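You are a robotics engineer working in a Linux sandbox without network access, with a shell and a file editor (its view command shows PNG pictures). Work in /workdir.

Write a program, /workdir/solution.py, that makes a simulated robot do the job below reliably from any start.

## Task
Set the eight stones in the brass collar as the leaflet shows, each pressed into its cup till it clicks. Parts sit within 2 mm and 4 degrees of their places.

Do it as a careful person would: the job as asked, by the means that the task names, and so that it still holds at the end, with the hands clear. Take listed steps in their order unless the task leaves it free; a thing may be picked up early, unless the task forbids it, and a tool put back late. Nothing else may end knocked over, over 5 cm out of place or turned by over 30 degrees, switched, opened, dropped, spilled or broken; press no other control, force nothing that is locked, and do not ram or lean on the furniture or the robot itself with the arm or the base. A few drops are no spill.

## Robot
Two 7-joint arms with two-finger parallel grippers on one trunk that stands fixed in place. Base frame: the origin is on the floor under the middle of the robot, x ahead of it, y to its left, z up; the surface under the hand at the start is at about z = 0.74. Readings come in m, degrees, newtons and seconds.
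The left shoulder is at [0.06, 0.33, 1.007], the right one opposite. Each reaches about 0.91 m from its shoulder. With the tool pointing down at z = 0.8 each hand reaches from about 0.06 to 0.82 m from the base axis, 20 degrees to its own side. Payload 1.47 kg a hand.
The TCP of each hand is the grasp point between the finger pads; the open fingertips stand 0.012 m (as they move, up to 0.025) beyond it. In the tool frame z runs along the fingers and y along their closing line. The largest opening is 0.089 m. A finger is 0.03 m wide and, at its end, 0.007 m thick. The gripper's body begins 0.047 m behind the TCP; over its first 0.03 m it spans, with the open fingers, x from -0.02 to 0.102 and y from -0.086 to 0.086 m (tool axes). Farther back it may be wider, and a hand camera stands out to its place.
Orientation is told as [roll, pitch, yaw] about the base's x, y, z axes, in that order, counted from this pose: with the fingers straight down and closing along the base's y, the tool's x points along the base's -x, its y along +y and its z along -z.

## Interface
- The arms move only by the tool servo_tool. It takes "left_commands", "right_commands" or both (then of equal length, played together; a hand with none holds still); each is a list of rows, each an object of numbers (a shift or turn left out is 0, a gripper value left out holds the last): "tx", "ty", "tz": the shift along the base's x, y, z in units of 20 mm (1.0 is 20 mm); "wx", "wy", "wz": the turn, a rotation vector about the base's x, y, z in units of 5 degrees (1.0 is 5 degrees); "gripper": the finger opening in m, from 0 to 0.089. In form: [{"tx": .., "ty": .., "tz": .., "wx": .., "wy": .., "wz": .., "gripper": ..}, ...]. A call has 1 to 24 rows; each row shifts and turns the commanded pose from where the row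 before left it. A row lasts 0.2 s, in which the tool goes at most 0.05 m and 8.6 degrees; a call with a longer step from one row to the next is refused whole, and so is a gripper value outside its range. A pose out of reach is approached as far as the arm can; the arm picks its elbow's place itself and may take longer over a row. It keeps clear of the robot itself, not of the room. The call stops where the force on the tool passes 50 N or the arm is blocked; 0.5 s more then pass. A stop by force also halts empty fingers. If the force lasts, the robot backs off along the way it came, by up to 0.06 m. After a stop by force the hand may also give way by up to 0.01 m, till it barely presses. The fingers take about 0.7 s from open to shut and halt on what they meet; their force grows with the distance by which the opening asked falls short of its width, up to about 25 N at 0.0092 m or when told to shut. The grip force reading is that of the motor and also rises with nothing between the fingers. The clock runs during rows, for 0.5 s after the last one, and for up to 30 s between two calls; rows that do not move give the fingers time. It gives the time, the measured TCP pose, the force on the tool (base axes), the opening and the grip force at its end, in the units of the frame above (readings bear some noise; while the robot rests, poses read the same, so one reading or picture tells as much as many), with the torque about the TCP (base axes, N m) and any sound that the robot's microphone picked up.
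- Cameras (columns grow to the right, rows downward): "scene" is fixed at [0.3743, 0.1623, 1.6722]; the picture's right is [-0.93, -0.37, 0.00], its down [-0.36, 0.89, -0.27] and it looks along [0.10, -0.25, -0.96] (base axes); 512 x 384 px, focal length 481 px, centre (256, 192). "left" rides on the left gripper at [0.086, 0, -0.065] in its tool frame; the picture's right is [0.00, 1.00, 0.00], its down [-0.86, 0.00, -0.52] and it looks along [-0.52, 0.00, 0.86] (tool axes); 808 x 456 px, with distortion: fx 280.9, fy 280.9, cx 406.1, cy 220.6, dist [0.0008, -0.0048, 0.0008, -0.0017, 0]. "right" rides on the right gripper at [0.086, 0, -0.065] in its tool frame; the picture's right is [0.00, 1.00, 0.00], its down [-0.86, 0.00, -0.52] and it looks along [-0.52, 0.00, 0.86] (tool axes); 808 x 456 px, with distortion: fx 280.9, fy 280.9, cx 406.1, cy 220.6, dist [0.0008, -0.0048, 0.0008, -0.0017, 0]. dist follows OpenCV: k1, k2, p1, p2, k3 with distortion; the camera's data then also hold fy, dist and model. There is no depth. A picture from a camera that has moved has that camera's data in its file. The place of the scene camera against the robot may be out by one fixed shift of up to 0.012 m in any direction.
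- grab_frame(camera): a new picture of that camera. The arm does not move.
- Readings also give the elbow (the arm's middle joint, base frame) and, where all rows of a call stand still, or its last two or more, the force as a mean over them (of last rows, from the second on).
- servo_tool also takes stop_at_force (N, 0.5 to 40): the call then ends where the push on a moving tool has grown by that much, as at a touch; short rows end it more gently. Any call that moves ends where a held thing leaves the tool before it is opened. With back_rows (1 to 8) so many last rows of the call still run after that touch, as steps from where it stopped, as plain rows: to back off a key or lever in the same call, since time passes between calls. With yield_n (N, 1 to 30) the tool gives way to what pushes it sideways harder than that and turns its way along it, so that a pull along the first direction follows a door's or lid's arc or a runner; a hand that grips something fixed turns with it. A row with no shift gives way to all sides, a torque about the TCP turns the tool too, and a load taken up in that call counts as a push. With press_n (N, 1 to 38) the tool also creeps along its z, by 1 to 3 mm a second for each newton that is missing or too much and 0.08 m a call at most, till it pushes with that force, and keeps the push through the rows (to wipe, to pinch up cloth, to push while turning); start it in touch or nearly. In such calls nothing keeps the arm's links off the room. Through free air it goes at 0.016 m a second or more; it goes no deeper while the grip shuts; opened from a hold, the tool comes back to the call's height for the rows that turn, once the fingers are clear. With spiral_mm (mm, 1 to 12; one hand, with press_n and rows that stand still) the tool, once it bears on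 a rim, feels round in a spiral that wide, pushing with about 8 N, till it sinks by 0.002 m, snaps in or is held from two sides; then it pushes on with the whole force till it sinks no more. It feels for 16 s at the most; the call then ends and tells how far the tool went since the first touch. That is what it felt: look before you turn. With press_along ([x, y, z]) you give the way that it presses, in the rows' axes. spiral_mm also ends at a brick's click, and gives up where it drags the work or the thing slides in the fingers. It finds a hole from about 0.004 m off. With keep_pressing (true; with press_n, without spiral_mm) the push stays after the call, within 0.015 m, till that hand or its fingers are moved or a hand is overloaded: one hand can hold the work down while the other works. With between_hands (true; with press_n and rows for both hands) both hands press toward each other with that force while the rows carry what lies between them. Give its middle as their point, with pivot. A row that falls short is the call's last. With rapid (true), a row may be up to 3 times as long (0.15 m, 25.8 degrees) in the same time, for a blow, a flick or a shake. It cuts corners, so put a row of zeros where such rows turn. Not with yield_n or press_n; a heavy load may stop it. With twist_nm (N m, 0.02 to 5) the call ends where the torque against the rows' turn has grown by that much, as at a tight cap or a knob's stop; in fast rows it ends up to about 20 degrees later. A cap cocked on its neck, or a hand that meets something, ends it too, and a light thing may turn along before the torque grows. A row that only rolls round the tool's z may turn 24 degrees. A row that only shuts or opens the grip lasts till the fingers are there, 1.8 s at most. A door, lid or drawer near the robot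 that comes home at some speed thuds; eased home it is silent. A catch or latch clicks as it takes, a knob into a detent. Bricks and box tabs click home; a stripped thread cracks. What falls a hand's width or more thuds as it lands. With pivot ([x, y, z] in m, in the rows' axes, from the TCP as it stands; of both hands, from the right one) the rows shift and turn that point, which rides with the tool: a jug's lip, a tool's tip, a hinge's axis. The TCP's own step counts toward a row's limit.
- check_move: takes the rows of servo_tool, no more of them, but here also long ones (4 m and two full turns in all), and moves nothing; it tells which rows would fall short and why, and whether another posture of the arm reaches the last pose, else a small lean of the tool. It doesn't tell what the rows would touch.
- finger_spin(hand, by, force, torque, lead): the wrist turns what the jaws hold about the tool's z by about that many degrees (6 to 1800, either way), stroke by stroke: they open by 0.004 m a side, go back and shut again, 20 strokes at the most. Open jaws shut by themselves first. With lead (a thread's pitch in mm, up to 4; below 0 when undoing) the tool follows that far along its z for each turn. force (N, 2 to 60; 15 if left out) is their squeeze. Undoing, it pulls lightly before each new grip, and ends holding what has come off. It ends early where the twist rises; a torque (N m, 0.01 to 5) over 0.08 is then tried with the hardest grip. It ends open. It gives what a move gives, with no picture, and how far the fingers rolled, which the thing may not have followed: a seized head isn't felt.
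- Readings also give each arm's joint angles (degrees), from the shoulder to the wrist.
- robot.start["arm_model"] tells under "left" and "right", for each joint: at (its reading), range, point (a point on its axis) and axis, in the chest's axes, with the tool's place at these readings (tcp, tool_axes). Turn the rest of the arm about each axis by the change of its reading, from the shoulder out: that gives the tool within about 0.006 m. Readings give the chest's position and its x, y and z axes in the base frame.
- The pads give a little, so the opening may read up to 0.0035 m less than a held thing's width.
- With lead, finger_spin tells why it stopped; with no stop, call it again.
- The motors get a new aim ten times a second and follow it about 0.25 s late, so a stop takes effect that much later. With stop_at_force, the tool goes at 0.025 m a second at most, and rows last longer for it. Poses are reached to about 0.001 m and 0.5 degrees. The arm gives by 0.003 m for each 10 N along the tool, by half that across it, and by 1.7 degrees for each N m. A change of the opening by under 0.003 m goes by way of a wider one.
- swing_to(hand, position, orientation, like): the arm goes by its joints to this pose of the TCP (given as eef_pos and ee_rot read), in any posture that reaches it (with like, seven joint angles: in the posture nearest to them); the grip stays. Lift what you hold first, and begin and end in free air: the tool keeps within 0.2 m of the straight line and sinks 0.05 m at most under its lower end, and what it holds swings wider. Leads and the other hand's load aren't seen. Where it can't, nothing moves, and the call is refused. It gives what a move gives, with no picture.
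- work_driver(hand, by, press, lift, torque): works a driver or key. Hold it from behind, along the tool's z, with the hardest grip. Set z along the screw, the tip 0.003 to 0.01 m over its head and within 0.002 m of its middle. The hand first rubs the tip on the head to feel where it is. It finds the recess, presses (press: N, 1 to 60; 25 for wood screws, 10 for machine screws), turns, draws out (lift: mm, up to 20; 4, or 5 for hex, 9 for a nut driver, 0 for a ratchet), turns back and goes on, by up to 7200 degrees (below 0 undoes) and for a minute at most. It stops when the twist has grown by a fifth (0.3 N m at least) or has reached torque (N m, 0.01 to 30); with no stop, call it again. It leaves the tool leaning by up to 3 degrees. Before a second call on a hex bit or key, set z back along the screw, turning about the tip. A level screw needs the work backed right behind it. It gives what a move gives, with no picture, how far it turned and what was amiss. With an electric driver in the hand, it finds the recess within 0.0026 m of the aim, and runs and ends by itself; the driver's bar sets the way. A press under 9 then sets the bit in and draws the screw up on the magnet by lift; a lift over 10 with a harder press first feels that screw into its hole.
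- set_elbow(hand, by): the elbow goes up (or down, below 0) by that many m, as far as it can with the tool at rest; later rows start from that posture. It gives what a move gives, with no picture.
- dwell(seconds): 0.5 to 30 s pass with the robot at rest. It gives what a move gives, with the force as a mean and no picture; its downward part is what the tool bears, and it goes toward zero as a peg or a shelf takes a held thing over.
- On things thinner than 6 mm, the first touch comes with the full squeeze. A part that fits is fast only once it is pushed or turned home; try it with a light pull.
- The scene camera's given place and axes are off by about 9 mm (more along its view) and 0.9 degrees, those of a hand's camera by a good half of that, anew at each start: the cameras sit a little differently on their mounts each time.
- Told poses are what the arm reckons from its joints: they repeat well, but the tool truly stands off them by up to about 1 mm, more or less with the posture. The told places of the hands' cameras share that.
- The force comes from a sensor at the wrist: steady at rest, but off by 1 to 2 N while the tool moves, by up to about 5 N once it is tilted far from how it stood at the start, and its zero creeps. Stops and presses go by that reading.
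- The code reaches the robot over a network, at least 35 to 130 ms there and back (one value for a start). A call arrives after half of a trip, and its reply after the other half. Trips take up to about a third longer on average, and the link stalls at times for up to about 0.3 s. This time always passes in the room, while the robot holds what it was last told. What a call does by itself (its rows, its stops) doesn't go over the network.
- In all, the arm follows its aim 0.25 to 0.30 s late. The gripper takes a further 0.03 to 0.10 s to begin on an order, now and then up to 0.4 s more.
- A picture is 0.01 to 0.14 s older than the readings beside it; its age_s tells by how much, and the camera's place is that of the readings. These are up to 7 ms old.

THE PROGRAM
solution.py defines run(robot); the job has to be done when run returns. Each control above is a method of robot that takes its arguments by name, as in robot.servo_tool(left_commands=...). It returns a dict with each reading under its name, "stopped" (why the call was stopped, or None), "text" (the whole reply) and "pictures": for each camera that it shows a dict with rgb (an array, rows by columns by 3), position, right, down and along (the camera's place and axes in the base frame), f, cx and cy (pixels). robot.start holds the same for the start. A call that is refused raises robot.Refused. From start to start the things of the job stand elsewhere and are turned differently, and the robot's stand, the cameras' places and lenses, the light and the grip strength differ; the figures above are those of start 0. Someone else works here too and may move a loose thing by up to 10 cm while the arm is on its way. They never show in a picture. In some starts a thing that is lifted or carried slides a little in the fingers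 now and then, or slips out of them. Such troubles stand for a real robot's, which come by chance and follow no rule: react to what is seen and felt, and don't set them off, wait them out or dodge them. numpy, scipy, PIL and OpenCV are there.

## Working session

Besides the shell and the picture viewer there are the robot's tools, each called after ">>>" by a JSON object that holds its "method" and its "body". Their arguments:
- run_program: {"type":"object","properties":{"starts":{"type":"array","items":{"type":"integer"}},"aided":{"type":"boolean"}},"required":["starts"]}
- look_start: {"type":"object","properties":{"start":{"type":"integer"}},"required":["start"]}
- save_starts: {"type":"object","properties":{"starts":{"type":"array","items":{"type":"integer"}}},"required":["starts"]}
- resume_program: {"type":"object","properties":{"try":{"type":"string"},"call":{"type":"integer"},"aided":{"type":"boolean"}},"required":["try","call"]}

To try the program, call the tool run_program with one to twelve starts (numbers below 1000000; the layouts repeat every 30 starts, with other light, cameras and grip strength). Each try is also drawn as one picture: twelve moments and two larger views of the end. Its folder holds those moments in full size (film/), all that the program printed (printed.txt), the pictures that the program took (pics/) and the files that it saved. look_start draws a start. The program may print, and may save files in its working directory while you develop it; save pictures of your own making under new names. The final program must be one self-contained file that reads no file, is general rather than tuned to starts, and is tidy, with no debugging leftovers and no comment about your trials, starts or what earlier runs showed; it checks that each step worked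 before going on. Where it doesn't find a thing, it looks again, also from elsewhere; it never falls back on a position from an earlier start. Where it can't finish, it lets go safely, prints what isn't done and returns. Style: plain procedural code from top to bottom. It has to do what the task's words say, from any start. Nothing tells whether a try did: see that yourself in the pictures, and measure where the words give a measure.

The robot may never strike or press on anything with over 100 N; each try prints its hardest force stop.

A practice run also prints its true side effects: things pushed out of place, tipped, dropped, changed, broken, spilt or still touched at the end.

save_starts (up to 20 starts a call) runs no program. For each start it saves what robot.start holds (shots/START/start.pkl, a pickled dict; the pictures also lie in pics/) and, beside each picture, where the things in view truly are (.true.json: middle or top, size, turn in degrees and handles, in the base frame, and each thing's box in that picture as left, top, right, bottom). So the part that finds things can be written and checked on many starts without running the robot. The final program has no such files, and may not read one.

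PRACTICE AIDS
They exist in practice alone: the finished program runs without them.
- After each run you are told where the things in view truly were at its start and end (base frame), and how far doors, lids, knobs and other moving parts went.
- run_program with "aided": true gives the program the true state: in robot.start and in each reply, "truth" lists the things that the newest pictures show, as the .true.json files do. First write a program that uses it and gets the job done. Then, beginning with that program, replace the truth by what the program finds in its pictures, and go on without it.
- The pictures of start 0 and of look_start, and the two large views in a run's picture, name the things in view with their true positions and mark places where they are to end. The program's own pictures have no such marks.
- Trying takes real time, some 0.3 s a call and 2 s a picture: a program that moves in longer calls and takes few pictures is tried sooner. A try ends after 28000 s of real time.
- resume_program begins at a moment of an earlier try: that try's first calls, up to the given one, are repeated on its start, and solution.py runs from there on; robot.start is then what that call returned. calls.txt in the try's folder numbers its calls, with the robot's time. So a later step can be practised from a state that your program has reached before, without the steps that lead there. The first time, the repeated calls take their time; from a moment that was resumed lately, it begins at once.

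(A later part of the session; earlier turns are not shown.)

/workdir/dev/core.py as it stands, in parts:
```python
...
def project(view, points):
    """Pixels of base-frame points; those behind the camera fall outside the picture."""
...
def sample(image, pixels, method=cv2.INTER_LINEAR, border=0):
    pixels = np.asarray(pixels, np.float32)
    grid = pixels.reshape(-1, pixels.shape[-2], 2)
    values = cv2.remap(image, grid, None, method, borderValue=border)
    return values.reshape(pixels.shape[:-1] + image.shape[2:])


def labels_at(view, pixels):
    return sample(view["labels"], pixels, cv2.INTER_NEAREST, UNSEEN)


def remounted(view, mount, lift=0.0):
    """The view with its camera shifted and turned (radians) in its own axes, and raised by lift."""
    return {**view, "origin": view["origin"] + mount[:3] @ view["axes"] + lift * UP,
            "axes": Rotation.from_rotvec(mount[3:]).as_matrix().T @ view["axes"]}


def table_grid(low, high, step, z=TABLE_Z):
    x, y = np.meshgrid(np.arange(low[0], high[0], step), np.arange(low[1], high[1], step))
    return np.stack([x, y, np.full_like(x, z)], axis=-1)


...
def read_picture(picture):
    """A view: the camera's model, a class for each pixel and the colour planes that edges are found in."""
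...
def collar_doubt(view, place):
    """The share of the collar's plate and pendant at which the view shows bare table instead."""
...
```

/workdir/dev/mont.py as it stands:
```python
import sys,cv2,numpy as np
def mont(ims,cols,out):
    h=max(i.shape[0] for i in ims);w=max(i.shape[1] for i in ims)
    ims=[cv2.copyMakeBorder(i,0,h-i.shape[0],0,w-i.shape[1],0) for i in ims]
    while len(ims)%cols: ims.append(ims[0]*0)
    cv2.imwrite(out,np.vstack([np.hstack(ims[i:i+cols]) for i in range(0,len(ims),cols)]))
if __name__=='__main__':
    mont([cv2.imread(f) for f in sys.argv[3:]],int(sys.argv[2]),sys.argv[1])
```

```bash
cd /workdir/dev; cat p4.py; cat devlog.py; cat build.sh
```

```text
# ---------------------------------------------------------------- looking round

def raw_view(job, hand):
    return read_picture(job["robot"].grab_frame(camera=hand)["pictures"][hand])


def look(job, hand):
    return remounted(raw_view(job, hand), job["mount"][hand])


def update_collar(job, view):
    """Measure the collar in a view, seeking it afresh if it has been moved. Gives the fit, or None."""
    doubt = [0.0007] * 3 + [0.003] * 3
    fit = None if job["collar"] is None else fit_collar([view], job["collar"], job["filled"], doubt)
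    if fit is None:
        place = spot_collar(view)
        fit = None if place is None else fit_collar([view], place, job["filled"], doubt)
    if fit is not None:
        job["collar"] = fit["place"]
        note('collar', fit['place'] * [1000, 1000, 1], fit['mount'] * 1000, fit['edges'], fit['miss'])  # DEV
    else: note('collar NOT FOUND')  # DEV
    return fit


def update_stones(job, view):
    """Bring the list of loose stones up to date with a view."""
    def gone(stone):
        around = stone["foot"] + 0.007 * UP + np.vstack([r * heading(np.arange(0.0, 360.0, 30.0)) for r in (0.003, 0.01)])
        return (labels_at(view, project(view, around)) == TABLE).all()

    def is_set(kind, foot):
        return any(CUPS[cup][0] == kind and level_distance(foot, to_base(job["collar"], cup_floor(cup))) < 0.014
                   for cup in job["filled"])

    earlier = [stone for stone in job["loose"] if not gone(stone)]
    fresh = []
    for kind, foot in spot_stones(view, job["collar"]):
        if is_set(kind, foot) or leaflet_distance(job["leaflet"], np.linspace(foot, view["origin"], 40)).min() < -0.005:
            continue
        stone = {"kind": kind, "foot": foot, "range": np.linalg.norm(foot - view["origin"])}
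        same = [old for old in earlier if old["kind"] == kind
                and level_distance(old["foot"], foot) < 0.008 + 0.025 * (old["range"] + stone["range"])]
        earlier = [old for old in earlier if not any(old is match for match in same)]
        fresh.append(min([stone, *same], key=lambda seen: seen["range"] + 0.05 * (seen is not stone)))
    job["loose"] = fresh + earlier


def lookouts():
    """Hands and poses from which the table is searched, the widest views first."""
    for pose in ((0.44, 0.2, 1.06, 5.0, 0.0), (0.56, 0.3, 1.06, 25.0, 0.0), (0.45, 0.02, 0.95, 0.0, 0.0),
                 (0.38, 0.28, 0.92, 20.0, -10.0), (0.52, 0.3, 0.93, 80.0, 0.0), (0.68, 0.3, 1.08, 60.0, 0.0)):
        for hand in SIDE:
            yield hand, mirrored(hand, pose)


def first_survey(job):
    """Find the leaflet and the collar. Gives the pictures that were used, with their hands, or None."""
    shots = [(hand, read_picture(job["robot"].start["pictures"][hand])) for hand in SIDE]
    for count, (hand, pose) in enumerate(lookouts()):
        if job["leaflet"] is not None:
            travel(job, hand, pose)
        elif pose[2] > TABLE_Z + LEAFLET_HEIGHT + 0.04:
            rise(job, hand, LEAFLET_HEIGHT + 0.02)
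            move(job, hand, pose)
        else:
            continue
        shots.append((hand, raw_view(job, hand)))
        if count % 2 == 0:
            continue
        if job["leaflet"] is None:
            job["leaflet"] = spot_leaflet([view for _, view in shots])
        fits = []
        for _, view in shots[-2:]:
            place = spot_collar(view)
            fits.append(None if place is None else fit_collar([view], place, [], [0.005] * 3 + [0.01] * 3))
        if any(fits):
            job["collar"] = max(filter(None, fits), key=lambda fit: fit["edges"])["place"]
        if job["collar"] is not None and job["leaflet"] is not None:
            return shots
    return None


def collar_viewpoint(job, hand, twist):
    """A pose, with the wrist wound by about twist, from which the whole collar is seen close up, or None."""
    middle = to_base(job["collar"], [0.04, 0.0, 0.0])
    poses, prices = [], []
    for turn, height, back, aside in itertools.product((0, -15, 15), (0.09, 0.13, 0.18), (-0.04, 0, 0.04, 0.08),
                                                       np.arange(-0.15, 0.16, 0.05)):
        yaw = bearing(hand, middle) + SIDE[hand] * (twist + turn)
        if -0.3 * height < back < 1.1 * height - 0.07:
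            poses.append([*(middle + height * UP + turned([0.02 - back, aside, 0.0], yaw)), yaw, 0.0])
            prices.append(0.02 * abs(turn) + 30 * (height + abs(back) + abs(aside)))
    prices = np.array(prices) + pose_prices(job, hand, np.array(poses))
    return np.array(poses[np.argmin(prices)]) if np.isfinite(prices.min()) else None


def calibrate(job, hand):
    """Learn how a hand's camera sits on its mount from views of the collar from several sides."""
    doubt = [0.005] * 3 + [0.01] * 3
    for _ in range(3):
        views = []
        for twist in (35, 100, 165):
            pose = collar_viewpoint(job, hand, twist)
            if pose is None or not travel(job, hand, pose, WIDE_OPEN):
                continue
            view = raw_view(job, hand)
            place = spot_collar(view)
            if place is not None:
                job["collar"] = place
                views.append(view)
        fit = fit_collar(views, job["collar"], job["filled"], doubt, (20, 12, 6, 3, 2)) if views else None
        if fit is not None:
            job["mount"][hand], job["collar"] = fit["mount"], fit["place"]
            note('cal', hand, len(views), fit['place'] * [1000, 1000, 1], fit['mount'] * 1000, fit['edges'], fit['miss'], [np.linalg.norm(remounted(a, fit['mount'])['origin'] - b['origin']) * 1000 for a, b in zip(views, fit['views'])])  # DEV
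            return True
        note('CAL FAILED')  # DEV
    return False


def bare_table(views):
    """Points in the middle of the table, well inside its edge."""
    spots = table_grid((0.34, -0.24), (0.68, 0.25), 0.02).reshape(-1, 3)
    shown = [np.any([labels_at(view, project(view, spots - [back, 0.0, 0.0])) == TABLE for view in views], axis=0)
             for back in (0.0, 0.02, 0.04, 0.06)]
    return spots[np.all(shown, axis=0)]


def search(job, found):
    """Look at the table from one place after another till found() holds."""
    for hand, pose in lookouts():
        if np.isfinite(pose_prices(job, hand, pose[None])[0]) and travel(job, hand, pose, WIDE_OPEN):
            view = look(job, hand)
            update_collar(job, view)
            update_stones(job, view)
            if found():
                return True
    return False


# ---------------------------------------------------------------- handling a stone

def best_plan(job, kind):
    plans = [plan_stone(job, stone) for stone in job["loose"] if stone["kind"] == kind]
    plans = [plan for plan in plans if np.isfinite(plan["price"])]
    return min(plans, key=lambda plan: plan["price"] + 0.3 * (plan["hand"] != job["busy"]), default=None)


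def pick(job, plan):
    """Take the planned stone. Gives its foot and axis in the camera's frame, or None if it is not in the hand."""
    hand, kind, pose = plan["hand"], plan["stone"]["kind"], plan["pick"]
    if not travel(job, hand, shifted(pose, 0.04 * UP), 2 * RADIUS[kind] + PICK_GAP):
        return None
    view = look(job, hand)
    update_stones(job, view)
    stone = fit_stone([view], kind, plan["stone"]["foot"], reaches=(16, 8, 3))
    note('stone', stone and (stone['foot'] * 1000, (stone['foot'] - plan['stone']['foot']) * 1000, stone['miss'], stone['seen']))  # DEV
    job["loose"] = [other for other in job["loose"] if other is not plan["stone"]]
    if stone is None or stone["seen"] < 0.6:
        return None
    job["loose"] = [other for other in job["loose"] if level_distance(other["foot"], stone["foot"]) > RADIUS[kind]]
    pose = grip_poses(stone["foot"], plan["grip"], pose[3:4])[0]
    move(job, hand, shifted(pose, 0.02 * UP), 0.015)
    if not move(job, hand, pose, 0.005, stop_at_force=5):
        rise(job, hand)
        return None
    settle(job, hand, pose, 0.0006)
    set_fingers(job, hand, 2 * RADIUS[kind] + 0.004)
    set_fingers(job, hand, 0.0)
    view = look(job, hand)
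    held = fit_stone([view], kind, stone["foot"]) if holds(job, hand, kind) else None
    note('held', job['reading'][hand + '_width'], held and ((held['foot'] - measured_pose(job, hand)[0]) @ tool_axes(pose) * 1000, (held['foot'] - stone['foot']) @ tool_axes(pose) * 1000, held['miss'], held['seen']))  # DEV
    if held is None:
        release(job, hand, kind)
        return None
    return {"kind": kind, "foot": view["axes"] @ (held["foot"] - view["origin"]), "axis": view["axes"] @ UP}


def put_down(job, hand, kind, pose):
    """Stand the held stone on the table."""
    if travel(job, hand, shifted(pose, CARRY_HEIGHT * UP)):
        move(job, hand, shifted(pose, 0.012 * UP), 0.01)
    low = hand_pose(job, hand)
    low[2] = pose[2] - 0.001
    if job["reading"][hand + "_width"] > 0.004:
        move(job, hand, low, 0.002, stop_at_force=3)
    release(job, hand, kind)
    update_stones(job, look(job, hand))


def line_up(job, hand, held, cup, height):
    """Look at the stone in the hand and at its cup. Gives the pose at which the stone is that high over the cup."""
    view = look(job, hand)
    fit = update_collar(job, view)
    if fit is None:
        return None
    view = fit["views"][0]
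    expected = view["origin"] + held["foot"] @ view["axes"]
    stone = fit_stone([view], held["kind"], expected, held["axis"] @ view["axes"])
    pose = hand_pose(job, hand)
    note('inhand', stone and ((stone['foot'] - expected) @ tool_axes(pose) * 1000, stone['miss'], stone['seen']), 'to cup', (to_base(job["collar"], cup_floor(cup)) - expected) @ tool_axes(pose) * 1000)  # DEV
    if stone is None or level_distance(stone["foot"], expected) > 0.001:
        return None
    return shifted(pose, to_base(job["collar"], cup_floor(cup)) + height * UP - expected)


def insert(job, plan, held):
    """Carry the held stone to its cup and press it in. Tells whether it clicked."""
    hand, cup = plan["hand"], plan["cup"]
    if not travel(job, hand, shifted(plan["put"], CARRY_HEIGHT * UP)):
        return False
    pose = line_up(job, hand, held, cup, 0.007)
    if pose is None:
        return False
    move(job, hand, shifted(pose, 0.012 * UP), 0.01)
    move(job, hand, pose, 0.005, stop_at_force=5)
    pose = line_up(job, hand, held, cup, 0.006)
    if pose is None:
        return False
    settle(job, hand, pose)
    job["sounds"] = ""
    for depth in (0.003, 0.006, 0.01):
        move(job, hand, shifted(pose, -(0.006 + depth) * UP), 0.0015)
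        note('press', depth, job['sounds'], (measured_pose(job, hand)[0] - pose[:3] + 0.006 * UP) * 1000, job['reading'][hand + '_ft_force'])  # DEV
        if "snap" in job["sounds"]:
            return True
    return False


def set_stone(job, kind):
    """Set one stone of this kind in a free cup. Tells whether that worked."""
    for _ in range(6):
        plan = best_plan(job, kind)
        if plan is None:
            if not search(job, lambda: best_plan(job, kind) is not None):
                return False
            continue
        hand = plan["hand"]
        note('PLAN', NAME[kind], hand, plan['cup'], plan['grip'], plan['price'], plan['pick'], plan['put'])  # DEV
        held = pick(job, plan)
        if held is None:
            continue
        if plan["cup"] is None:
            put_down(job, hand, kind, plan["put"])
        elif insert(job, plan, held):
            release(job, hand, kind)
            job["filled"].append(plan["cup"])
            fit = update_collar(job, look(job, hand))
            if fit:  # DEV
                c = to_base(job["collar"], cup_floor(plan['cup'])); s = fit_stone(fit['views'], kind, c, sunk=0.003)  # DEV
                note('seated', s and ((s['foot'] - c) @ tool_axes(plan['put']) * 1000, s['miss'], s['seen']))  # DEV
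            return True
        else:
            note('INSERT FAILED')  # DEV
            put_down(job, hand, kind, plan["pick"])
    return False


def run(robot):
    robot = wrap(robot)  # DEV
    job = {"robot": robot, "reading": robot.start, "sounds": "", "busy": None, "leaflet": None, "collar": None,
           "loose": [], "filled": [], "mount": {hand: np.zeros(6) for hand in SIDE}}
    job["aim"] = {hand: measured_pose(job, hand) for hand in SIDE}
    robot.job = job  # DEV
    shots = first_survey(job)
    if shots is None:
        print("Not done: the collar or the leaflet was not found, so no stone is set.")
        return
    rest(job, "right")
    for hand in SIDE:
        calibrate(job, hand)
    views = [remounted(view, job["mount"][hand]) for hand, view in shots]
    job["leaflet"] = spot_leaflet(views)
    job["bare"] = bare_table(views)
    for view in views:
        update_stones(job, view)
    note('loose', [(NAME[s['kind']], s['foot'][:2] * 1000) for s in job['loose']])  # DEV
    for kind, _, _ in CUPS:
        if not set_stone(job, kind):
            print("Not done:", NAME[kind])
    rest(job, job["busy"])
    print("set", len(job["filled"]))
import pickle,numpy as np,time
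N=[0]
def fmt(a):
    if isinstance(a,(float,np.floating)): return f'{a:.3f}'.rstrip('0') if abs(a)<1 else f'{a:.1f}'
    if isinstance(a,(list,tuple,np.ndarray)): return '['+' '.join(fmt(x) for x in a)+']'
    return str(a)
def note(*a):
    with open('notes.txt','a') as f: f.write(f'{N[0]} '+' '.join(fmt(x) for x in a)+'\n')
class wrap:
    def __init__(s,r): s.r=r;s.start=r.start;s.Refused=r.Refused;s.job=None
    def __getattr__(s,n):
        def f(**k):
            N[0]+=1
            r=getattr(s.r,n)(**k)
            d={a:b for a,b in r.items() if a!='pictures'}
            j={a:b for a,b in s.job.items() if a in('mount','collar','filled','leaflet','loose')} if n=='grab_frame' else None
            with open('calls.pkl','ab') as fh: pickle.dump((N[0],n,k,d,j),fh)
            if n!='grab_frame':
                ex=[l for l in r['text'].split('\n') if not l.startswith(('t:','left_','right_','chest','left joints','right joints'))]
                if ex and ex!=['heard: snap']: note('   !',n,[e[:150] for e in ex])
            return r
        return f
cd /workdir/dev
cat p1.py p2.py p3.py p4.py > all.py
(cat all.py; echo; echo "def note(*a): pass") > core.py
if [ "$1" = final ]; then grep -v '# DEV$' all.py > ../solution.py; else (cat all.py; echo; cat devlog.py) > ../solution.py; fi
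python3 -m py_compile ../solution.py
```

```bash
cd /workdir; ls runs; ls runs/006_start0 | head; ls runs/006_start0/pics | wc -l; cat > dev/lc.py <<'E'
import pickle,numpy as np
np.set_printoptions(precision=3,suppress=True,linewidth=170)
def load(run):
    out=[]
    with open(run+'/calls.pkl','rb') as f:
        while True:
            try: out.append(pickle.load(f))
            except EOFError: break
    return out
E
cd dev; python3 -c "
from lc import *
C=load('../runs/006_start0')
for n,name,k,d,j in C[:42]:
    if name=='grab_frame': print(n,'grab',k); continue
    h=[x for x in k if 'commands' in x][0].split('_')[0]
    print(n,h,len(k[h+'_commands']),np.array(d[h+'_eef_pos']),d[h+'_ee_rot'],'elb',np.array(d[h+'_elbow']),np.round(d[h+'_joint angles']),(d['stopped'] or '')[:100])
"
```

```text
002_start1
004_start0
005_start0
006_start0
calls.pkl
calls.txt
film
film.png
notes.txt
pics
printed.txt
solution.py
318
1 left 2 [0.429 0.172 1.05 ] [0.0, 0.1, -0.1] elb [0.045 0.359 1.303] [  40.  -16.  -14.  119.   -4.   76. -153.] 
2 left 1 [0.44 0.2  1.06] [0.0, 0.2, 5.0] elb [0.045 0.36  1.303] [  37.  -16.  -16.  117.   -4.   78. -152.] 
3 grab {'camera': 'left'}
4 right 1 [ 0.44 -0.2   1.06] [-0.1, 0.2, -5.2] elb [ 0.085 -0.435  1.285] [  81.  -26.  -50.  116.  -20.   82. -138.] 
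5 grab {'camera': 'right'}
6 right 5 [ 0.329 -0.33   1.06 ] [0.1, -0.3, -20.0] elb [-0.031 -0.533  1.205] [  58.  -56.  -34.  135.  -28.   95. -126.] 
7 left 9 [ 0.491 -0.058  0.83 ] [0.2, 0.0, -8.0] elb [0.194 0.193 1.235] [  47.   30.   -6.  100.    4.   51. -148.] 
8 grab {'camera': 'left'}
9 left 10 [ 0.468 -0.039  0.831] [-0.1, 0.1, 55.7] elb [0.164 0.193 1.25 ] [ 58.  26. -18. 108.  10.  48. -89.] 
10 grab {'camera': 'left'}
11 left 10 [ 0.445 -0.04   0.83 ] [-0.1, 0.2, 120.6] elb [0.14  0.184 1.254] [ 70.  25. -28. 112.  16.  47. -26.] 
12 grab {'camera': 'left'}
13 left 1 [ 0.446 -0.04   0.835] [-0.1, 0.2, 120.6] elb [0.139 0.186 1.256] [ 70.  24. -29. 112.  15.  48. -26.] 
14 left 15 [0.356 0.246 1.007] [0.0, -0.3, 42.3] elb [0.006 0.491 1.251] [ 61. -43. -35. 140. -24.  79. -98.] stopped in row 14 (left hand): the arm was blocked (forearm on something outside); the commanded pos
15 right 10 [ 0.482 -0.056  0.83 ] [-0.1, -0.2, -0.6] elb [ 0.123 -0.176  1.254] [  82.   27.  -53.  118.   28.   48. -166.] 
16 grab {'camera': 'right'}
17 right 10 [ 0.471 -0.077  0.83 ] [0.2, -0.1, -66.0] elb [ 0.094 -0.153  1.244] [  95.   32.  -67.  122.   39.   51. -110.] 
18 grab {'camera': 'right'}
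19 right 10 [ 0.446 -0.073  0.83 ] [-0.1, -0.1, -130.7] elb [ 0.053 -0.12   1.218] [106.  42. -79. 125.  51.  58. -51.] 
20 grab {'camera': 'right'}
21 right 18 [ 0.656 -0.178  0.809] [0.1, -0.2, -6.6] elb [ 0.256 -0.2    1.19 ] [  41.   44.  -34.   89.   28.   56. -175.] 
22 right 1 [ 0.656 -0.182  0.812] [0.1, -0.3, -6.9] elb [ 0.255 -0.201  1.192] [  41.   43.  -35.   90.   28.   56. -175.] 
23 right 1 [ 0.656 -0.18   0.81 ] [0.1, -0.3, -6.9] elb [ 0.256 -0.205  1.193] [  40.   42.  -33.   90.   26.   55. -174.] 
24 grab {'camera': 'right'}
25 right 2 [ 0.656 -0.18   0.79 ] [0.0, -0.2, -6.9] elb [ 0.264 -0.211  1.188] [  36.   43.  -28.   90.   24.   52. -173.] 
26 right 5 [ 0.656 -0.18   0.77 ] [0.0, -0.1, -6.9] elb [ 0.274 -0.224  1.184] [  31.   44.  -21.   90.   19.   49. -170.] 
27 right 1 [ 0.656 -0.18   0.771] [0.0, -0.1, -6.9] elb [ 0.274 -0.224  1.185] [  31.   44.  -21.   90.   19.   49. -170.] 
28 right 1 [ 0.656 -0.179  0.771] [0.0, -0.1, -6.9] elb [ 0.274 -0.224  1.185] [  31.   44.  -21.   90.   19.   49. -170.] 
29 right 1 [ 0.656 -0.18   0.771] [0.0, -0.1, -6.9] elb [ 0.274 -0.224  1.185] [  31.   44.  -21.   91.   19.   49. -170.] 
30 grab {'camera': 'right'}
31 right 1 [ 0.656 -0.18   0.771] [0.0, -0.1, -6.9] elb [ 0.274 -0.224  1.185] [  31.   44.  -21.   91.   19.   49. -170.] 
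32 right 1 [ 0.656 -0.18   0.771] [0.0, -0.1, -6.9] elb [ 0.274 -0.224  1.185] [  31.   44.  -21.   91.   19.   49. -170.] 
33 right 4 [ 0.656 -0.18   0.811] [0.0, -0.2, -6.9] elb [ 0.262 -0.231  1.202] [  31.   40.  -21.   90.   17.   53. -169.] 
34 right 3 [ 0.655 -0.18   0.836] [0.0, -0.2, -6.9] elb [ 0.255 -0.235  1.21 ] [  31.   37.  -22.   89.   16.   56. -168.] 
35 right 11 [ 0.33  -0.329  1.06 ] [0.0, -0.2, -19.9] elb [-0.079 -0.436  1.248] [  31.  -45.  -20.  136.  -14.   87. -143.] 
36 left 6 [0.441 0.2   1.061] [0.1, 0.2, 5.3] elb [0.083 0.43  1.286] [  80.  -25.  -50.  116.  -19.   82. -138.] 
37 grab {'camera': 'left'}
38 left 5 [0.388 0.262 1.06 ] [-0.2, -0.2, 12.7] elb [0.027 0.487 1.258] [  66.  -40.  -39.  127.  -24.   86. -131.] stopped in row 4 (left hand): the arm was blocked (forearm on something outside); the commanded pose
39 right 12 [ 0.618 -0.095  0.811] [0.3, -0.2, -37.0] elb [ 0.243 -0.214  1.211] [  36.   37.  -16.   93.   12.   51. -128.] 
40 grab {'camera': 'right'}
41 right 2 [ 0.618 -0.093  0.79 ] [0.3, -0.2, -37.0] elb [ 0.25  -0.211  1.203] [  36.   39.  -16.   94.   13.   49. -128.] 
42 right 5 [ 0.619 -0.093  0.77 ] [0.3, -0.2, -37.0] elb [ 0.254 -0.204  1.194] [  37.   41.  -17.   94.   15.   47. -129.] 
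```

```bash
cd /workdir/dev; python3 -c "
from lc import *
C=load('../runs/006_start0')
for n,name,k,d,j in C[:42]:
    if name!='grab_frame' and d['stopped']: print(d['text']); break
import pickle
s=pickle.load(open('../shots/0/start.pkl','rb'))
for j in s['arm_model']['left']['joints'] if 'joints' in s['arm_model']['left'] else s['arm_model']['left'].items(): print(j)
print(s['arm_model']['left'].keys())
"
```

```text
t: 21.9
left_eef_pos: [0.3556, 0.246, 1.0073]
left_ee_rot: [0.0, -0.3, 42.3]
left_ft_force: [0.0, 0.0, 0.0]
left_torque: [0.01, -0.01, 0.0]
left_width: 0.0887
left_finger_force: 0.2
left_joint angles: [61.3, -42.8, -34.6, 139.6, -23.5, 78.7, -98.4]
left_elbow: [0.0059, 0.491, 1.251]
right_eef_pos: [0.3299, -0.3301, 1.0596]
right_ee_rot: [0.0, -0.1, -19.9]
right_ft_force: [-0.1, -0.1, -0.2]
right_torque: [0.02, -0.02, 0.0]
right_width: 0.0887
right_finger_force: 0.0
right_joint angles: [58.4, -56.0, -34.5, 134.7, -28.3, 95.3, -125.6]
right_elbow: [-0.0299, -0.5319, 1.2071]
left joints allow a turn about the tool's z of: [130.0, -360.0]
the left forearm leant on something, up to 26 N
chest position: [0.0, -0.0004, 1.0071]
chest axes: [[1.0, 0.0001, 0.0], [-0.0001, 1.0, 0.0005], [0.0, -0.0005, 1.0]]
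stops so far: 1
stopped in row 14 (left hand): the arm was blocked (forearm on something outside); the commanded pose is now the measured one
('at', [39.47, -15.52, -14.39, 120.69, -3.95, 74.53, -153.41])
('range', [[-175.0, 175.0], [-116.0, 118.0], [-175.0, 175.0], [-3.0, 181.0], [-175.0, 175.0], [-95.0, 178.0], [-175.0, 175.0]])
('point', [[0.06, 0.33, 0.0], [0.06, 0.33, 0.0], [-0.0005, 0.3798, 0.2823], [0.0456, 0.3588, 0.2959], [0.3614, 0.2062, 0.2783], [0.3614, 0.2062, 0.2783], [0.4291, 0.1722, 0.1811]])
('axis', [[0.0, 0.0, -1.0], [0.6357, 0.7719, 0.0], [0.2065, -0.1701, -0.9636], [0.431, 0.8999, -0.0665], [-0.8608, 0.4321, 0.2689], [0.4486, 0.8937, -0.0001], [0.002, -0.0009, 1.0]])
('slides', [False, False, False, False, False, False, False])
('tcp', [0.4288, 0.1723, 0.0313])
('tool_axes', [[-1.0, 0.0012, 0.002], [0.0012, 1.0, 0.0009], [-0.002, 0.0009, -1.0]])
dict_keys(['at', 'range', 'point', 'axis', 'slides', 'tcp', 'tool_axes'])
```

```bash
cd /workdir/dev; cat >> lc.py <<'E'
import json,glob
from PIL import Image
def pic(run,n):
    p=glob.glob(f'{run}/pics/{n:03d}_*.png')
    p=[x for x in p if 'scene' not in x][0]
    d=json.load(open(p[:-4]+'.json'))
    d['rgb']=np.array(Image.open(p).convert('RGB'))
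    return p.split('_')[-1][:-4],d
E
grep -n "collar" ../runs/006_start0/notes.txt | awk '{print $1,$3,$4}' | sed 's/^[0-9]*://' | tr '\n' ';' | head -c 2500; echo; python3 -c "
from lc import *
h,d=pic('../runs/006_start0',52); print({k:v for k,v in d.items() if k!='rgb'})
from mont import mont
mont([pic('../runs/006_start0',n)[1]['rgb'] for n in (52,70,91,196)],2,'a.png')
"
```

```text
37 [435.4 -84.9;49 [437.3 -84.4;52 NOT FOUND;70 NOT FOUND;91 NOT FOUND;109 NOT FOUND;126 [437.3 -84.0;129 NOT FOUND;149 [437.2 -84.1;152 NOT FOUND;170 [437.4 -84.2;173 [437.4 -84.2;182 [437.7 -84.0;196 NOT FOUND;213 NOT FOUND;234 NOT FOUND;252 NOT FOUND;281 [435.5 -84.5;284 [437.4 -84.4;287 NOT FOUND;291 NOT FOUND;295 [436.0 -85.2;298 [436.8 -83.2;301 [436.3 -84.9;304 [438.3 -86.4;308 NOT FOUND;311 NOT FOUND;314 NOT FOUND;317 NOT FOUND;328 NOT FOUND;345 NOT FOUND;361 NOT FOUND;382 NOT FOUND;400 NOT FOUND;418 NOT FOUND;437 NOT FOUND;456 NOT FOUND;474 NOT FOUND;496 NOT FOUND;515 NOT FOUND;534 NOT FOUND;553 [435.9 -86.0;556 [435.4 -85.9;565 [433.9 -86.3;575 NOT FOUND;592 NOT FOUND;609 NOT FOUND;627 NOT FOUND;646 NOT FOUND;666 NOT FOUND;685 [434.2 -85.1;688 [434.0 -85.4;697 [434.2 -84.8;Traceback (most recent call last):
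  File "<string>", line 3, in <module>
    h,d=pic('../runs/006_start0',52); print({k:v for k,v in d.items() if k!='rgb'})
        ~~~^^^^^^^^^^^^^^^^^^^^^^^^^
  File "/workdir/dev/lc.py", line 14, in pic
    p=[x for x in p if 'scene' not in x][0]
      ~~~~~~~~~~~~~~~~~~~~~~~~~~~~~~~~~~^^^
IndexError: list index out of range
```

View /workdir/dev/a.png

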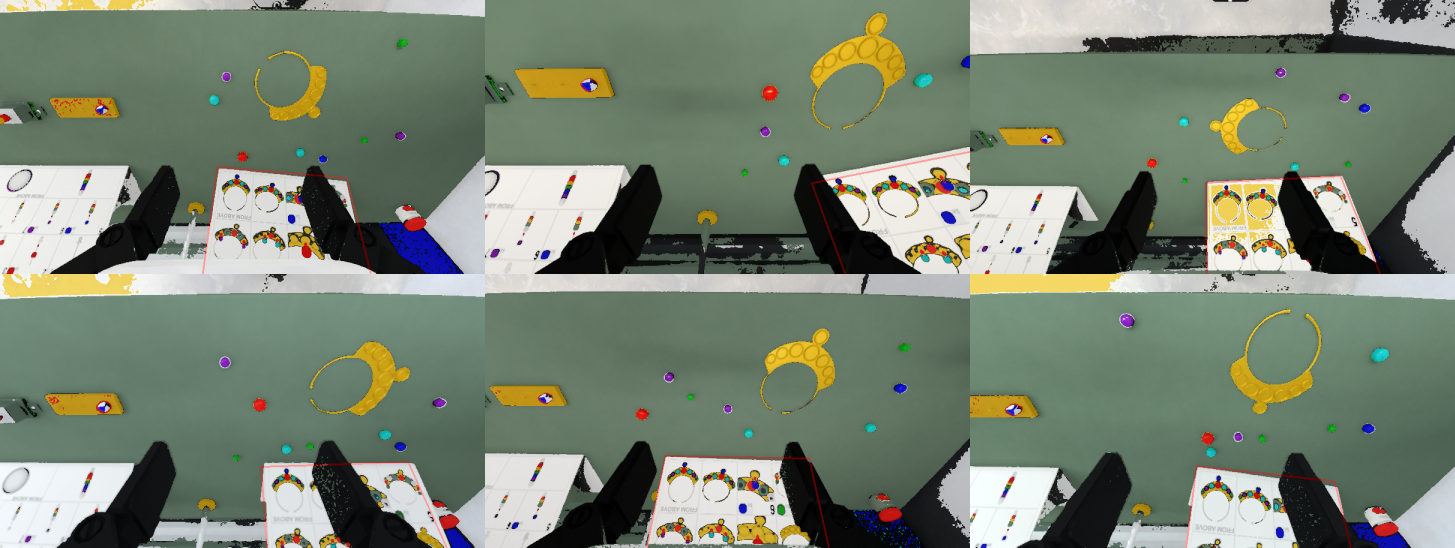

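```bash
cd /workdir/dev; rm -f a.png; ls ../runs/006_start0/pics | grep png | head -30 | tr '\n' ' '; python3 -c "
from lc import *
C=load('../runs/006_start0')
print([n for n,name,k,d,j in C if name=='grab_frame'][:30])
print(C[2][3])
"; sed -n 1,8p ../runs/006_start0/calls.txt | cut -c1-150
```

```text
000_left.png 000_right.png 000_scene.png 003_left.png 005_right.png 009_left.png 012_left.png 014_left.png 020_right.png 022_right.png 025_right.png 030_right.png 037_right.png 046_left.png 050_right.png 057_right.png 060_right.png 064_right.png 074_right.png 076_right.png 082_right.png 085_right.png 094_right.png 096_right.png 106_right.png 110_right.png 118_right.png 120_right.png 127_right.png 130_right.png [3, 5, 8, 10, 12, 16, 18, 20, 24, 30, 37, 40, 46, 49, 52, 60, 62, 67, 70, 77, 79, 88, 91, 98, 100, 106, 109, 116, 118, 123]
{'stopped': None, 'text': 'taken', 'taken': '', 'truth': [{'name': 'brass collar', 'centre': [0.459, -0.058, 0.743], 'size': [0.164, 0.198, 0.007], 'yaw': 140.0, 'tilt': 0, 'foot_top_z': [0.739, 0.746]}, {'name': 'red carnelian stone', 'centre': [0.656, -0.179, 0.748], 'size': [0.026, 0.026, 0.015], 'yaw': -137.0, 'tilt': 0, 'foot_top_z': [0.74, 0.755]}, {'name': 'teal turquoise stone', 'centre': [0.639, -0.01, 0.747], 'size': [0.022, 0.022, 0.015], 'yaw': -60.0, 'tilt': 0, 'foot_top_z': [0.74, 0.755]}, {'name': 'teal turquoise stone', 'centre': [0.479, -0.248, 0.747], 'size': [0.022, 0.022, 0.015], 'yaw': 101.0, 'tilt': 0, 'foot_top_z': [0.74, 0.755]}, {'name': 'purple amethyst stone', 'centre': [0.424, -0.216, 0.747], 'size': [0.018, 0.018, 0.014], 'yaw': -45.0, 'tilt': 0, 'foot_top_z': [0.74, 0.754]}, {'name': 'purple amethyst stone', 'centre': [0.58, 0.259, 0.747], 'size': [0.018, 0.018, 0.014], 'yaw': -20.0, 'tilt': 0, 'foot_top_z': [0.74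, 0.754]}, {'name': 'green malachite stone', 'centre': [0.595, 0.163, 0.746], 'size': [0.014, 0.014, 0.013], 'yaw': -41.0, 'tilt': 0, 'foot_top_z': [0.74, 0.753]}, {'name': 'green malachite stone', 'centre': [0.352, 0.154, 0.746], 'size': [0.014, 0.014, 0.013], 'yaw': -17.0, 'tilt': 0, 'foot_top_z': [0.74, 0.753]}, {'name': 'blue lapis stone', 'centre': [0.664, 0.063, 0.747], 'size': [0.02, 0.02, 0.014], 'yaw': -114.0, 'tilt': 0, 'foot_top_z': [0.74, 0.754]}]}
1 1.5 s servo_tool
2 2.3 s servo_tool
3 2.3 s grab_frame
4 3.3 s servo_tool
5 3.4 s grab_frame
6 6.5 s servo_tool
7 9.7 s servo_tool
8 9.8 s grab_frame
```

```bash
cd /workdir/dev; cat > lc.py <<'E'
import pickle,numpy as np,json,glob,os,functools
from PIL import Image
np.set_printoptions(precision=3,suppress=True,linewidth=170)
@functools.lru_cache(None)
def load(run):
    out=[]
    with open(run+'/calls.pkl','rb') as f:
        while True:
            try: out.append(pickle.load(f))
            except EOFError: break
    return out
def grabs(run): return [c[0] for c in load(run) if c[1]=='grab_frame']
def pic(run,n):
    ps=sorted([p for p in glob.glob(f'{run}/pics/*.png') if not os.path.basename(p).startswith('000_')],key=lambda p:int(os.path.basename(p).split('_')[0]))
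    g=grabs(run)
    p=ps[len(ps)-len(g)+g.index(n)]
    d=json.load(open(p[:-4]+'.json'))
    d['rgb']=np.array(Image.open(p).convert('RGB'))
    return p.split('_')[-1][:-4],d
def state(run,n): return load(run)[n-1][4]
def truth(run,n): return load(run)[n-1][3].get('truth')
def reading(run,n):
    return [c[3] for c in load(run)[:n] if c[1]!='grab_frame' and 't' in c[3]][-1]
E
python3 -c "
from lc import *
h,d=pic('../runs/006_start0',52); print({k:v for k,v in d.items() if k!='rgb'})
from mont import mont
mont([pic('../runs/006_start0',n)[1]['rgb'] for n in (52,70,91,196)],2,'a.png')
"
```

```text
{'position': [0.4144, 0.0167, 0.8438], 'right': [0.4122, 0.9111, 0.0027], 'down': [0.7746, -0.3521, 0.5255], 'along': [0.4797, -0.2145, -0.8508], 'f': 280.9, 'cx': 406.1, 'cy': 220.6, 'fy': 280.9, 'dist': [0.0008, -0.0048, 0.0008, -0.0017, 0], 'model': 'radial', 'age_s': 0.015}
```

View /workdir/dev/a.png

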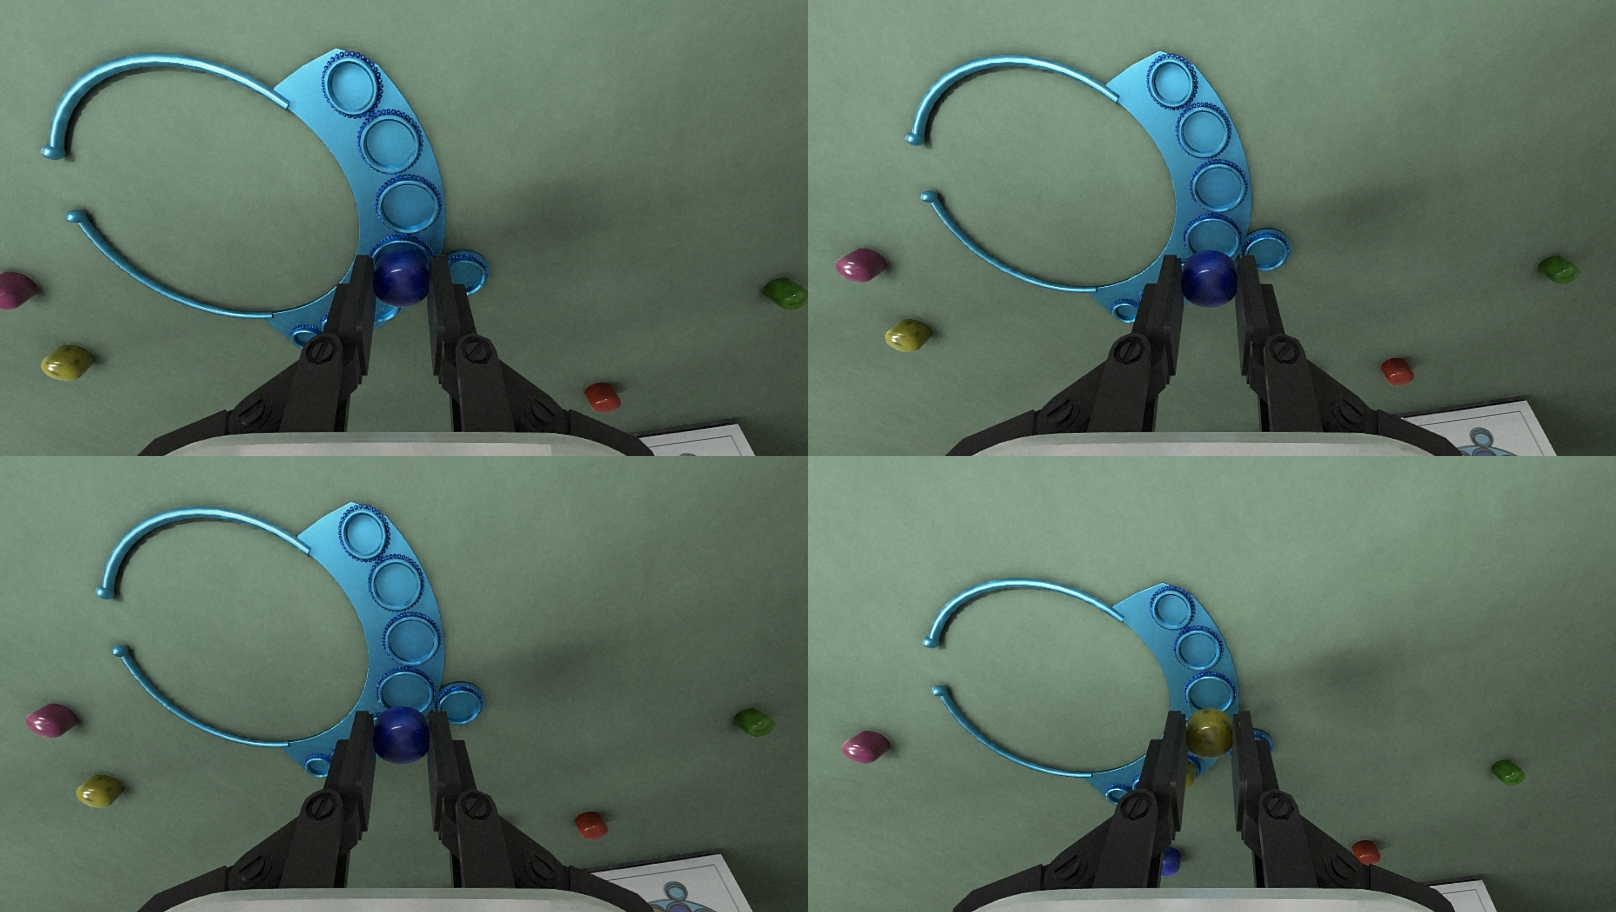

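```bash
cd /workdir/dev; rm -f a.png; cat mont.py; cat > t4.py <<'E'
from lc import *
import core as K, cv2
from mont import mont
R='../runs/006_start0'
PAL=np.array([[0,0,0],[90,130,90],[255,255,255],[220,170,30],[255,0,0],[0,220,220],[170,0,220],[0,200,0],[0,0,255],[99,99,99]],np.uint8)
ims=[]
for n in (52,70,91,196):
    h,d=pic(R,n); j=state(R,n)
    v=K.remounted(K.read_picture(d),j['mount'][h])
    print(n,K.collar_doubt(v,j['collar']))
    ims.append(PAL[v['labels']][...,::-1])
mont(ims,2,'a.png')
E
python3 t4.py
```

```text
import sys,cv2,numpy as np
def mont(ims,cols,out):
    h=max(i.shape[0] for i in ims);w=max(i.shape[1] for i in ims)
    ims=[cv2.copyMakeBorder(i,0,h-i.shape[0],0,w-i.shape[1],0) for i in ims]
    while len(ims)%cols: ims.append(ims[0]*0)
    cv2.imwrite(out,np.vstack([np.hstack(ims[i:i+cols]) for i in range(0,len(ims),cols)]))
if __name__=='__main__':
    mont([cv2.imread(f) for f in sys.argv[3:]],int(sys.argv[2]),sys.argv[1])
52 0.06666666666666667
70 0.058333333333333334
91 0.05
196 0.2
```

View /workdir/dev/a.png

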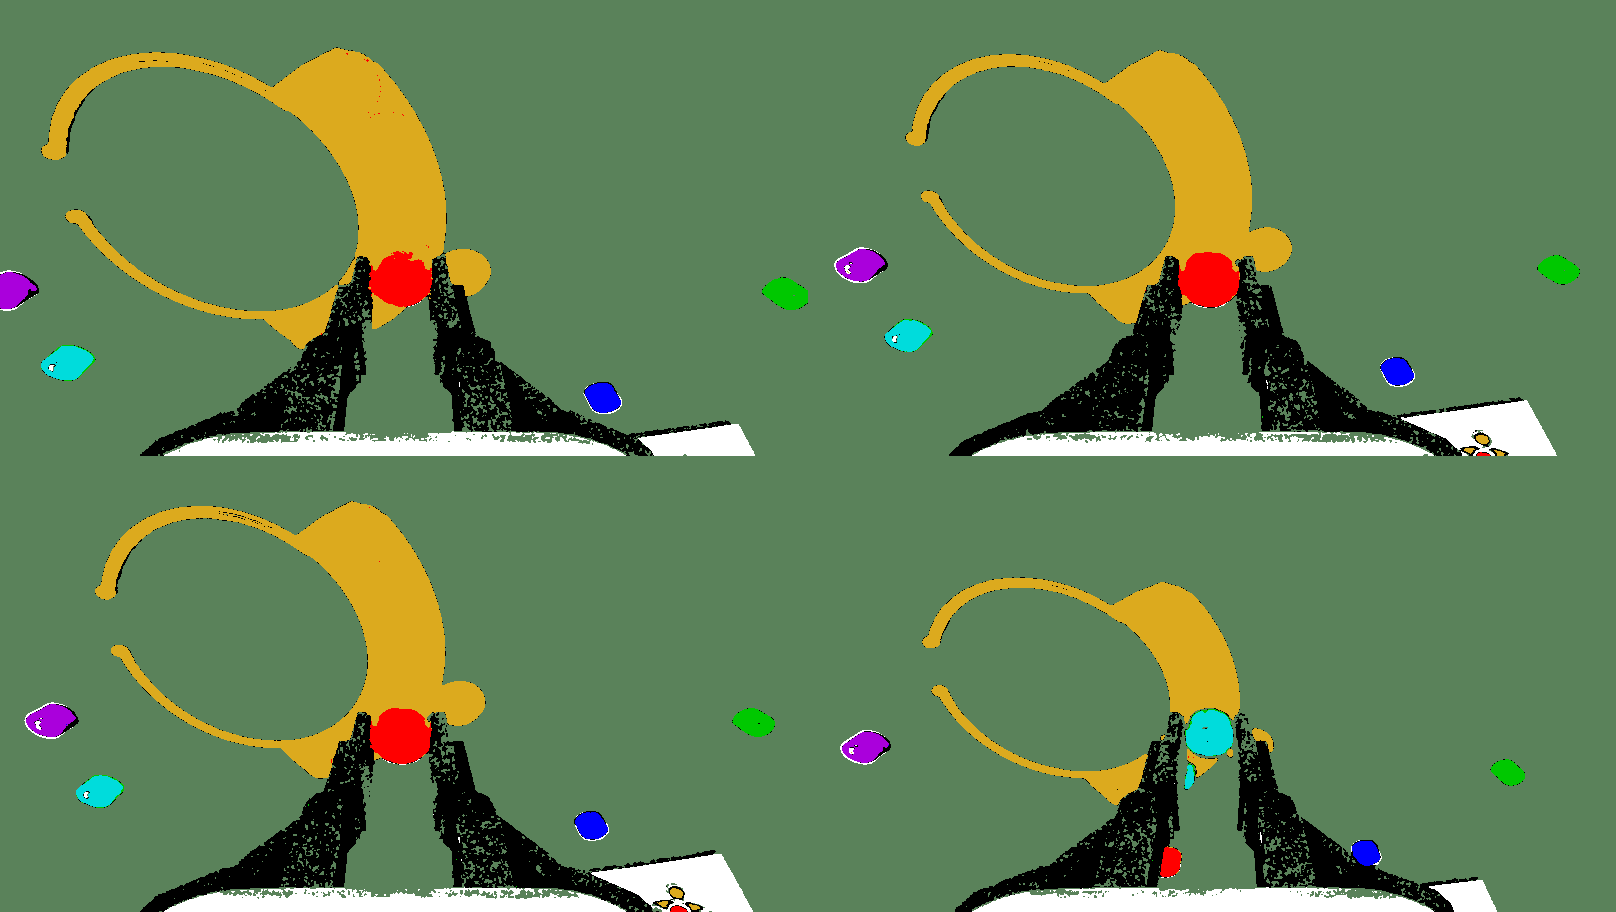

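```bash
cd /workdir/dev; rm -f a.png; cat > t5.py <<'E'
from lc import *
import core as K, cv2
for s in range(30):
    st=pickle.load(open(f'../shots/{s}/start.pkl','rb'))
    tr=json.load(open(glob.glob(f'../shots/{s}/pics/*scene.true.json')[0]))
    tr=tr if isinstance(tr,list) else tr.get('things',tr)
    out=[]
    for h in('left','right'):
        v=K.read_picture(st['pictures'][h])
        L=v['light']
        f=np.concatenate([L[330:370,265:290].ravel(),L[330:370,520:545].ravel()])
        g=K.table_grid((0.33,-0.3),(0.6,0.42),0.004); px=K.project(v,g); lab=K.labels_at(v,px); li=K.sample(L,px)[lab==K.TABLE]
        out+= [np.percentile(f,50),np.percentile(li,1),np.percentile(li,5)]
        if h=='left':
            w=[]
            for x in (0.38,0.5,0.62):
                ys=np.arange(0.3,0.8,0.004); lab=K.labels_at(v,K.project(v,np.stack([ys*0+x,ys,ys*0+.74],1)))
                t=np.convolve(lab==K.TABLE,np.ones(5),'same')>=4
                w.append(ys[t].max() if t.any() else 0)
    my=max([t['centre'][1] for t in tr if 'stone' in t['name']])
    print(s,np.round(out,2),np.round(w,2),my)
E
python3 t5.py
```

```text
0 [0.37 0.66 0.76 0.4  0.68 0.78] [0.55 0.56 0.55] 0.259
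1 [0.25 0.36 0.41 0.27 0.38 0.44] [0.32 0.55 0.55] 0.239
2 [0.25 0.63 0.78 0.25 0.64 0.77] [0.56 0.56 0.56] 0.276
3 [0.27 0.64 0.72 0.29 0.61 0.71] [0.52 0.52 0.52] 0.294
4 [0.2  0.64 0.82 0.28 0.88 0.94] [0.51 0.51 0.51] 0.183
5 [0.27 0.69 0.77 0.24 0.82 0.92] [0.53 0.58 0.58] 0.248
6 [0.26 0.72 0.86 0.32 0.71 0.85] [0.   0.66 0.66] 0.389
7 [0.27 0.48 0.75 0.27 1.05 1.11] [0.46 0.46 0.46] 0.112
8 [0.27 0.67 0.74 0.28 0.65 0.77] [0.56 0.56 0.56] 0.202
9 [0.22 0.34 0.36 0.25 0.34 0.43] [0.   0.61 0.61] 0.399
10 [0.27 0.36 0.4  0.26 0.35 0.47] [0.38 0.56 0.56] 0.309
11 [0.41 0.79 0.82 0.45 0.75 0.78] [0.51 0.51 0.51] 0.244
12 [0.23 0.69 0.81 0.28 0.69 0.79] [0.   0.56 0.56] 0.336
13 [0.22 0.53 0.71 0.24 0.53 0.7 ] [0.52 0.52 0.52] 0.314
14 [0.24 0.34 0.38 0.27 0.56 0.9 ] [0.38 0.6  0.6 ] 0.361
15 [0.37 0.81 0.89 0.38 0.8  0.88] [0.67 0.67 0.67] 0.308
16 [0.27 0.67 0.74 0.29 0.64 0.74] [0.52 0.52 0.51] 0.318
17 [0.24 0.34 0.39 0.23 0.34 0.38] [0.  0.5 0.5] 0.225
18 [0.25 0.43 0.72 0.26 0.67 0.78] [0.52 0.52 0.52] 0.174
19 [0.27 0.62 0.7  0.29 0.63 0.73] [0.52 0.52 0.52] 0.279
20 [0.23 0.77 0.88 0.27 0.74 0.87] [0.62 0.62 0.62] 0.325
21 [0.27 0.57 0.77 0.28 0.66 0.82] [0.55 0.55 0.55] 0.291
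22 [0.2  0.83 0.96 0.31 0.77 0.86] [0.   0.56 0.56] 0.27
23 [0.21 0.36 0.54 0.23 0.35 0.44] [0.   0.45 0.45] 0.232
24 [0.27 0.53 0.63 0.23 0.53 0.66] [0.56 0.56 0.56] 0.312
25 [0.39 0.84 0.91 0.44 0.8  0.85] [0.55 0.55 0.55] 0.238
26 [0.23 0.72 0.85 0.22 0.77 0.86] [0.61 0.62 0.61] 0.39
27 [0.17 0.43 0.78 0.25 0.79 0.88] [0.57 0.57 0.57] 0.336
28 [0.25 0.78 0.86 0.29 0.8  0.87] [0.   0.61 0.61] 0.294
29 [0.31 0.82 0.91 0.3  0.86 0.91] [0.61 0.62 0.62] 0.276
```

```bash
cd /workdir/dev; rm -f a.png; grep -E " (held|inhand) " ../runs/006_start0/notes.txt | cut -c1-110 | awk 'NR%3==1' | head -16; cat > t6.py <<'E'
from lc import *
import core as K, cv2,re
from mont import mont
R='../runs/006_start0'
PAL=np.array([[0,0,0],[90,130,90],[255,255,255],[220,170,30],[255,0,0],[0,220,220],[170,0,220],[0,200,0],[0,0,255],[99,99,99]],np.uint8)
L=open(R+'/notes.txt').read().split('\n')
kind=None;H={}
for l in L:
    w=l.split()
    if len(w)>2 and w[1]=='PLAN': kind=w[2]
    if len(w)>2 and w[1]=='held' and 'None' not in l: H.setdefault(kind,[]).append(int(w[0]))
g=grabs(R)
rows=[[],[],[],[]]
for k,ns in H.items():
    n=ns[-1]
    for i,m in enumerate((n,g[g.index(n)+1])):
        h,d=pic(R,m); v=K.read_picture(d)
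        c=lambda im: cv2.resize(im[240:315,365:440,::-1],None,fx=3.6,fy=3.6,interpolation=cv2.INTER_NEAREST)
        rows[2*i].append(c(np.clip(d['rgb']*1.5,0,255).astype(np.uint8))); rows[2*i+1].append(c(PAL[v['labels']]))
mont(sum(rows,[]),5,'a.png')
E
python3 t6.py
```

```text
30 held 0. None
67 held 0.025 [[-0.575 -1.1 30.2] [-0.239 -1.4 0.] 0.609 0.725]
123 held 0.021 [[-0.527 -1.4 30.3] [-0.375 -1.5 0.] 0.338 0.7]
149 inhand [[0.223 0.058 -0.] 0.37 0.825] to cup [1.8 0.758 27.5]
173 inhand [[0.175 -0.03 -0.] 0.69 0.5] to cup [-0.755 -0.163 6.8]
231 held 0.021 [[-0.9 -0.765 30.2] [-0.398 -1.6 0.] 0.382 0.8]
272    ! servo_tool [stops so far: 2 stopped in row 7 (right hand): the held thing left the tool; the commande
342 held 0.018 [[-0.204 -1.1 30.0] [0.044 -0.42 0.] 0.744 0.575]
358 held 0.018 [[-0.138 -0.961 30.5] [-0.215 -1.4 0.] 0.703 0.575]
415 held 0.018 [[0.244 -1.0 30.6] [0.14 -0.736 0.] 0.727 0.575]
471 held 0.018 [[0.343 -1.3 30.3] [-0.186 -1.2 0.] 0.741 0.55]
531 held 0.018 [[-0.28 -1.4 30.7] [-0.067 -1.3 0.] 0.613 0.6]
556 inhand [[0.171 0.025 0.001] 0.475 0.525] to cup [0.428 0.297 7.2]
606 held 0.014 [[0.42 -0.921 30.7] [0.457 -1.1 0.] 0.491 0.95]
663 held 0.014 [[0.058 -0.75 30.1] [0.37 -0.548 0.] 0.593 0.85]
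688 inhand [[0.35 0.03 -0.] 0.934 0.35] to cup [0.446 0.984 6.9]
```

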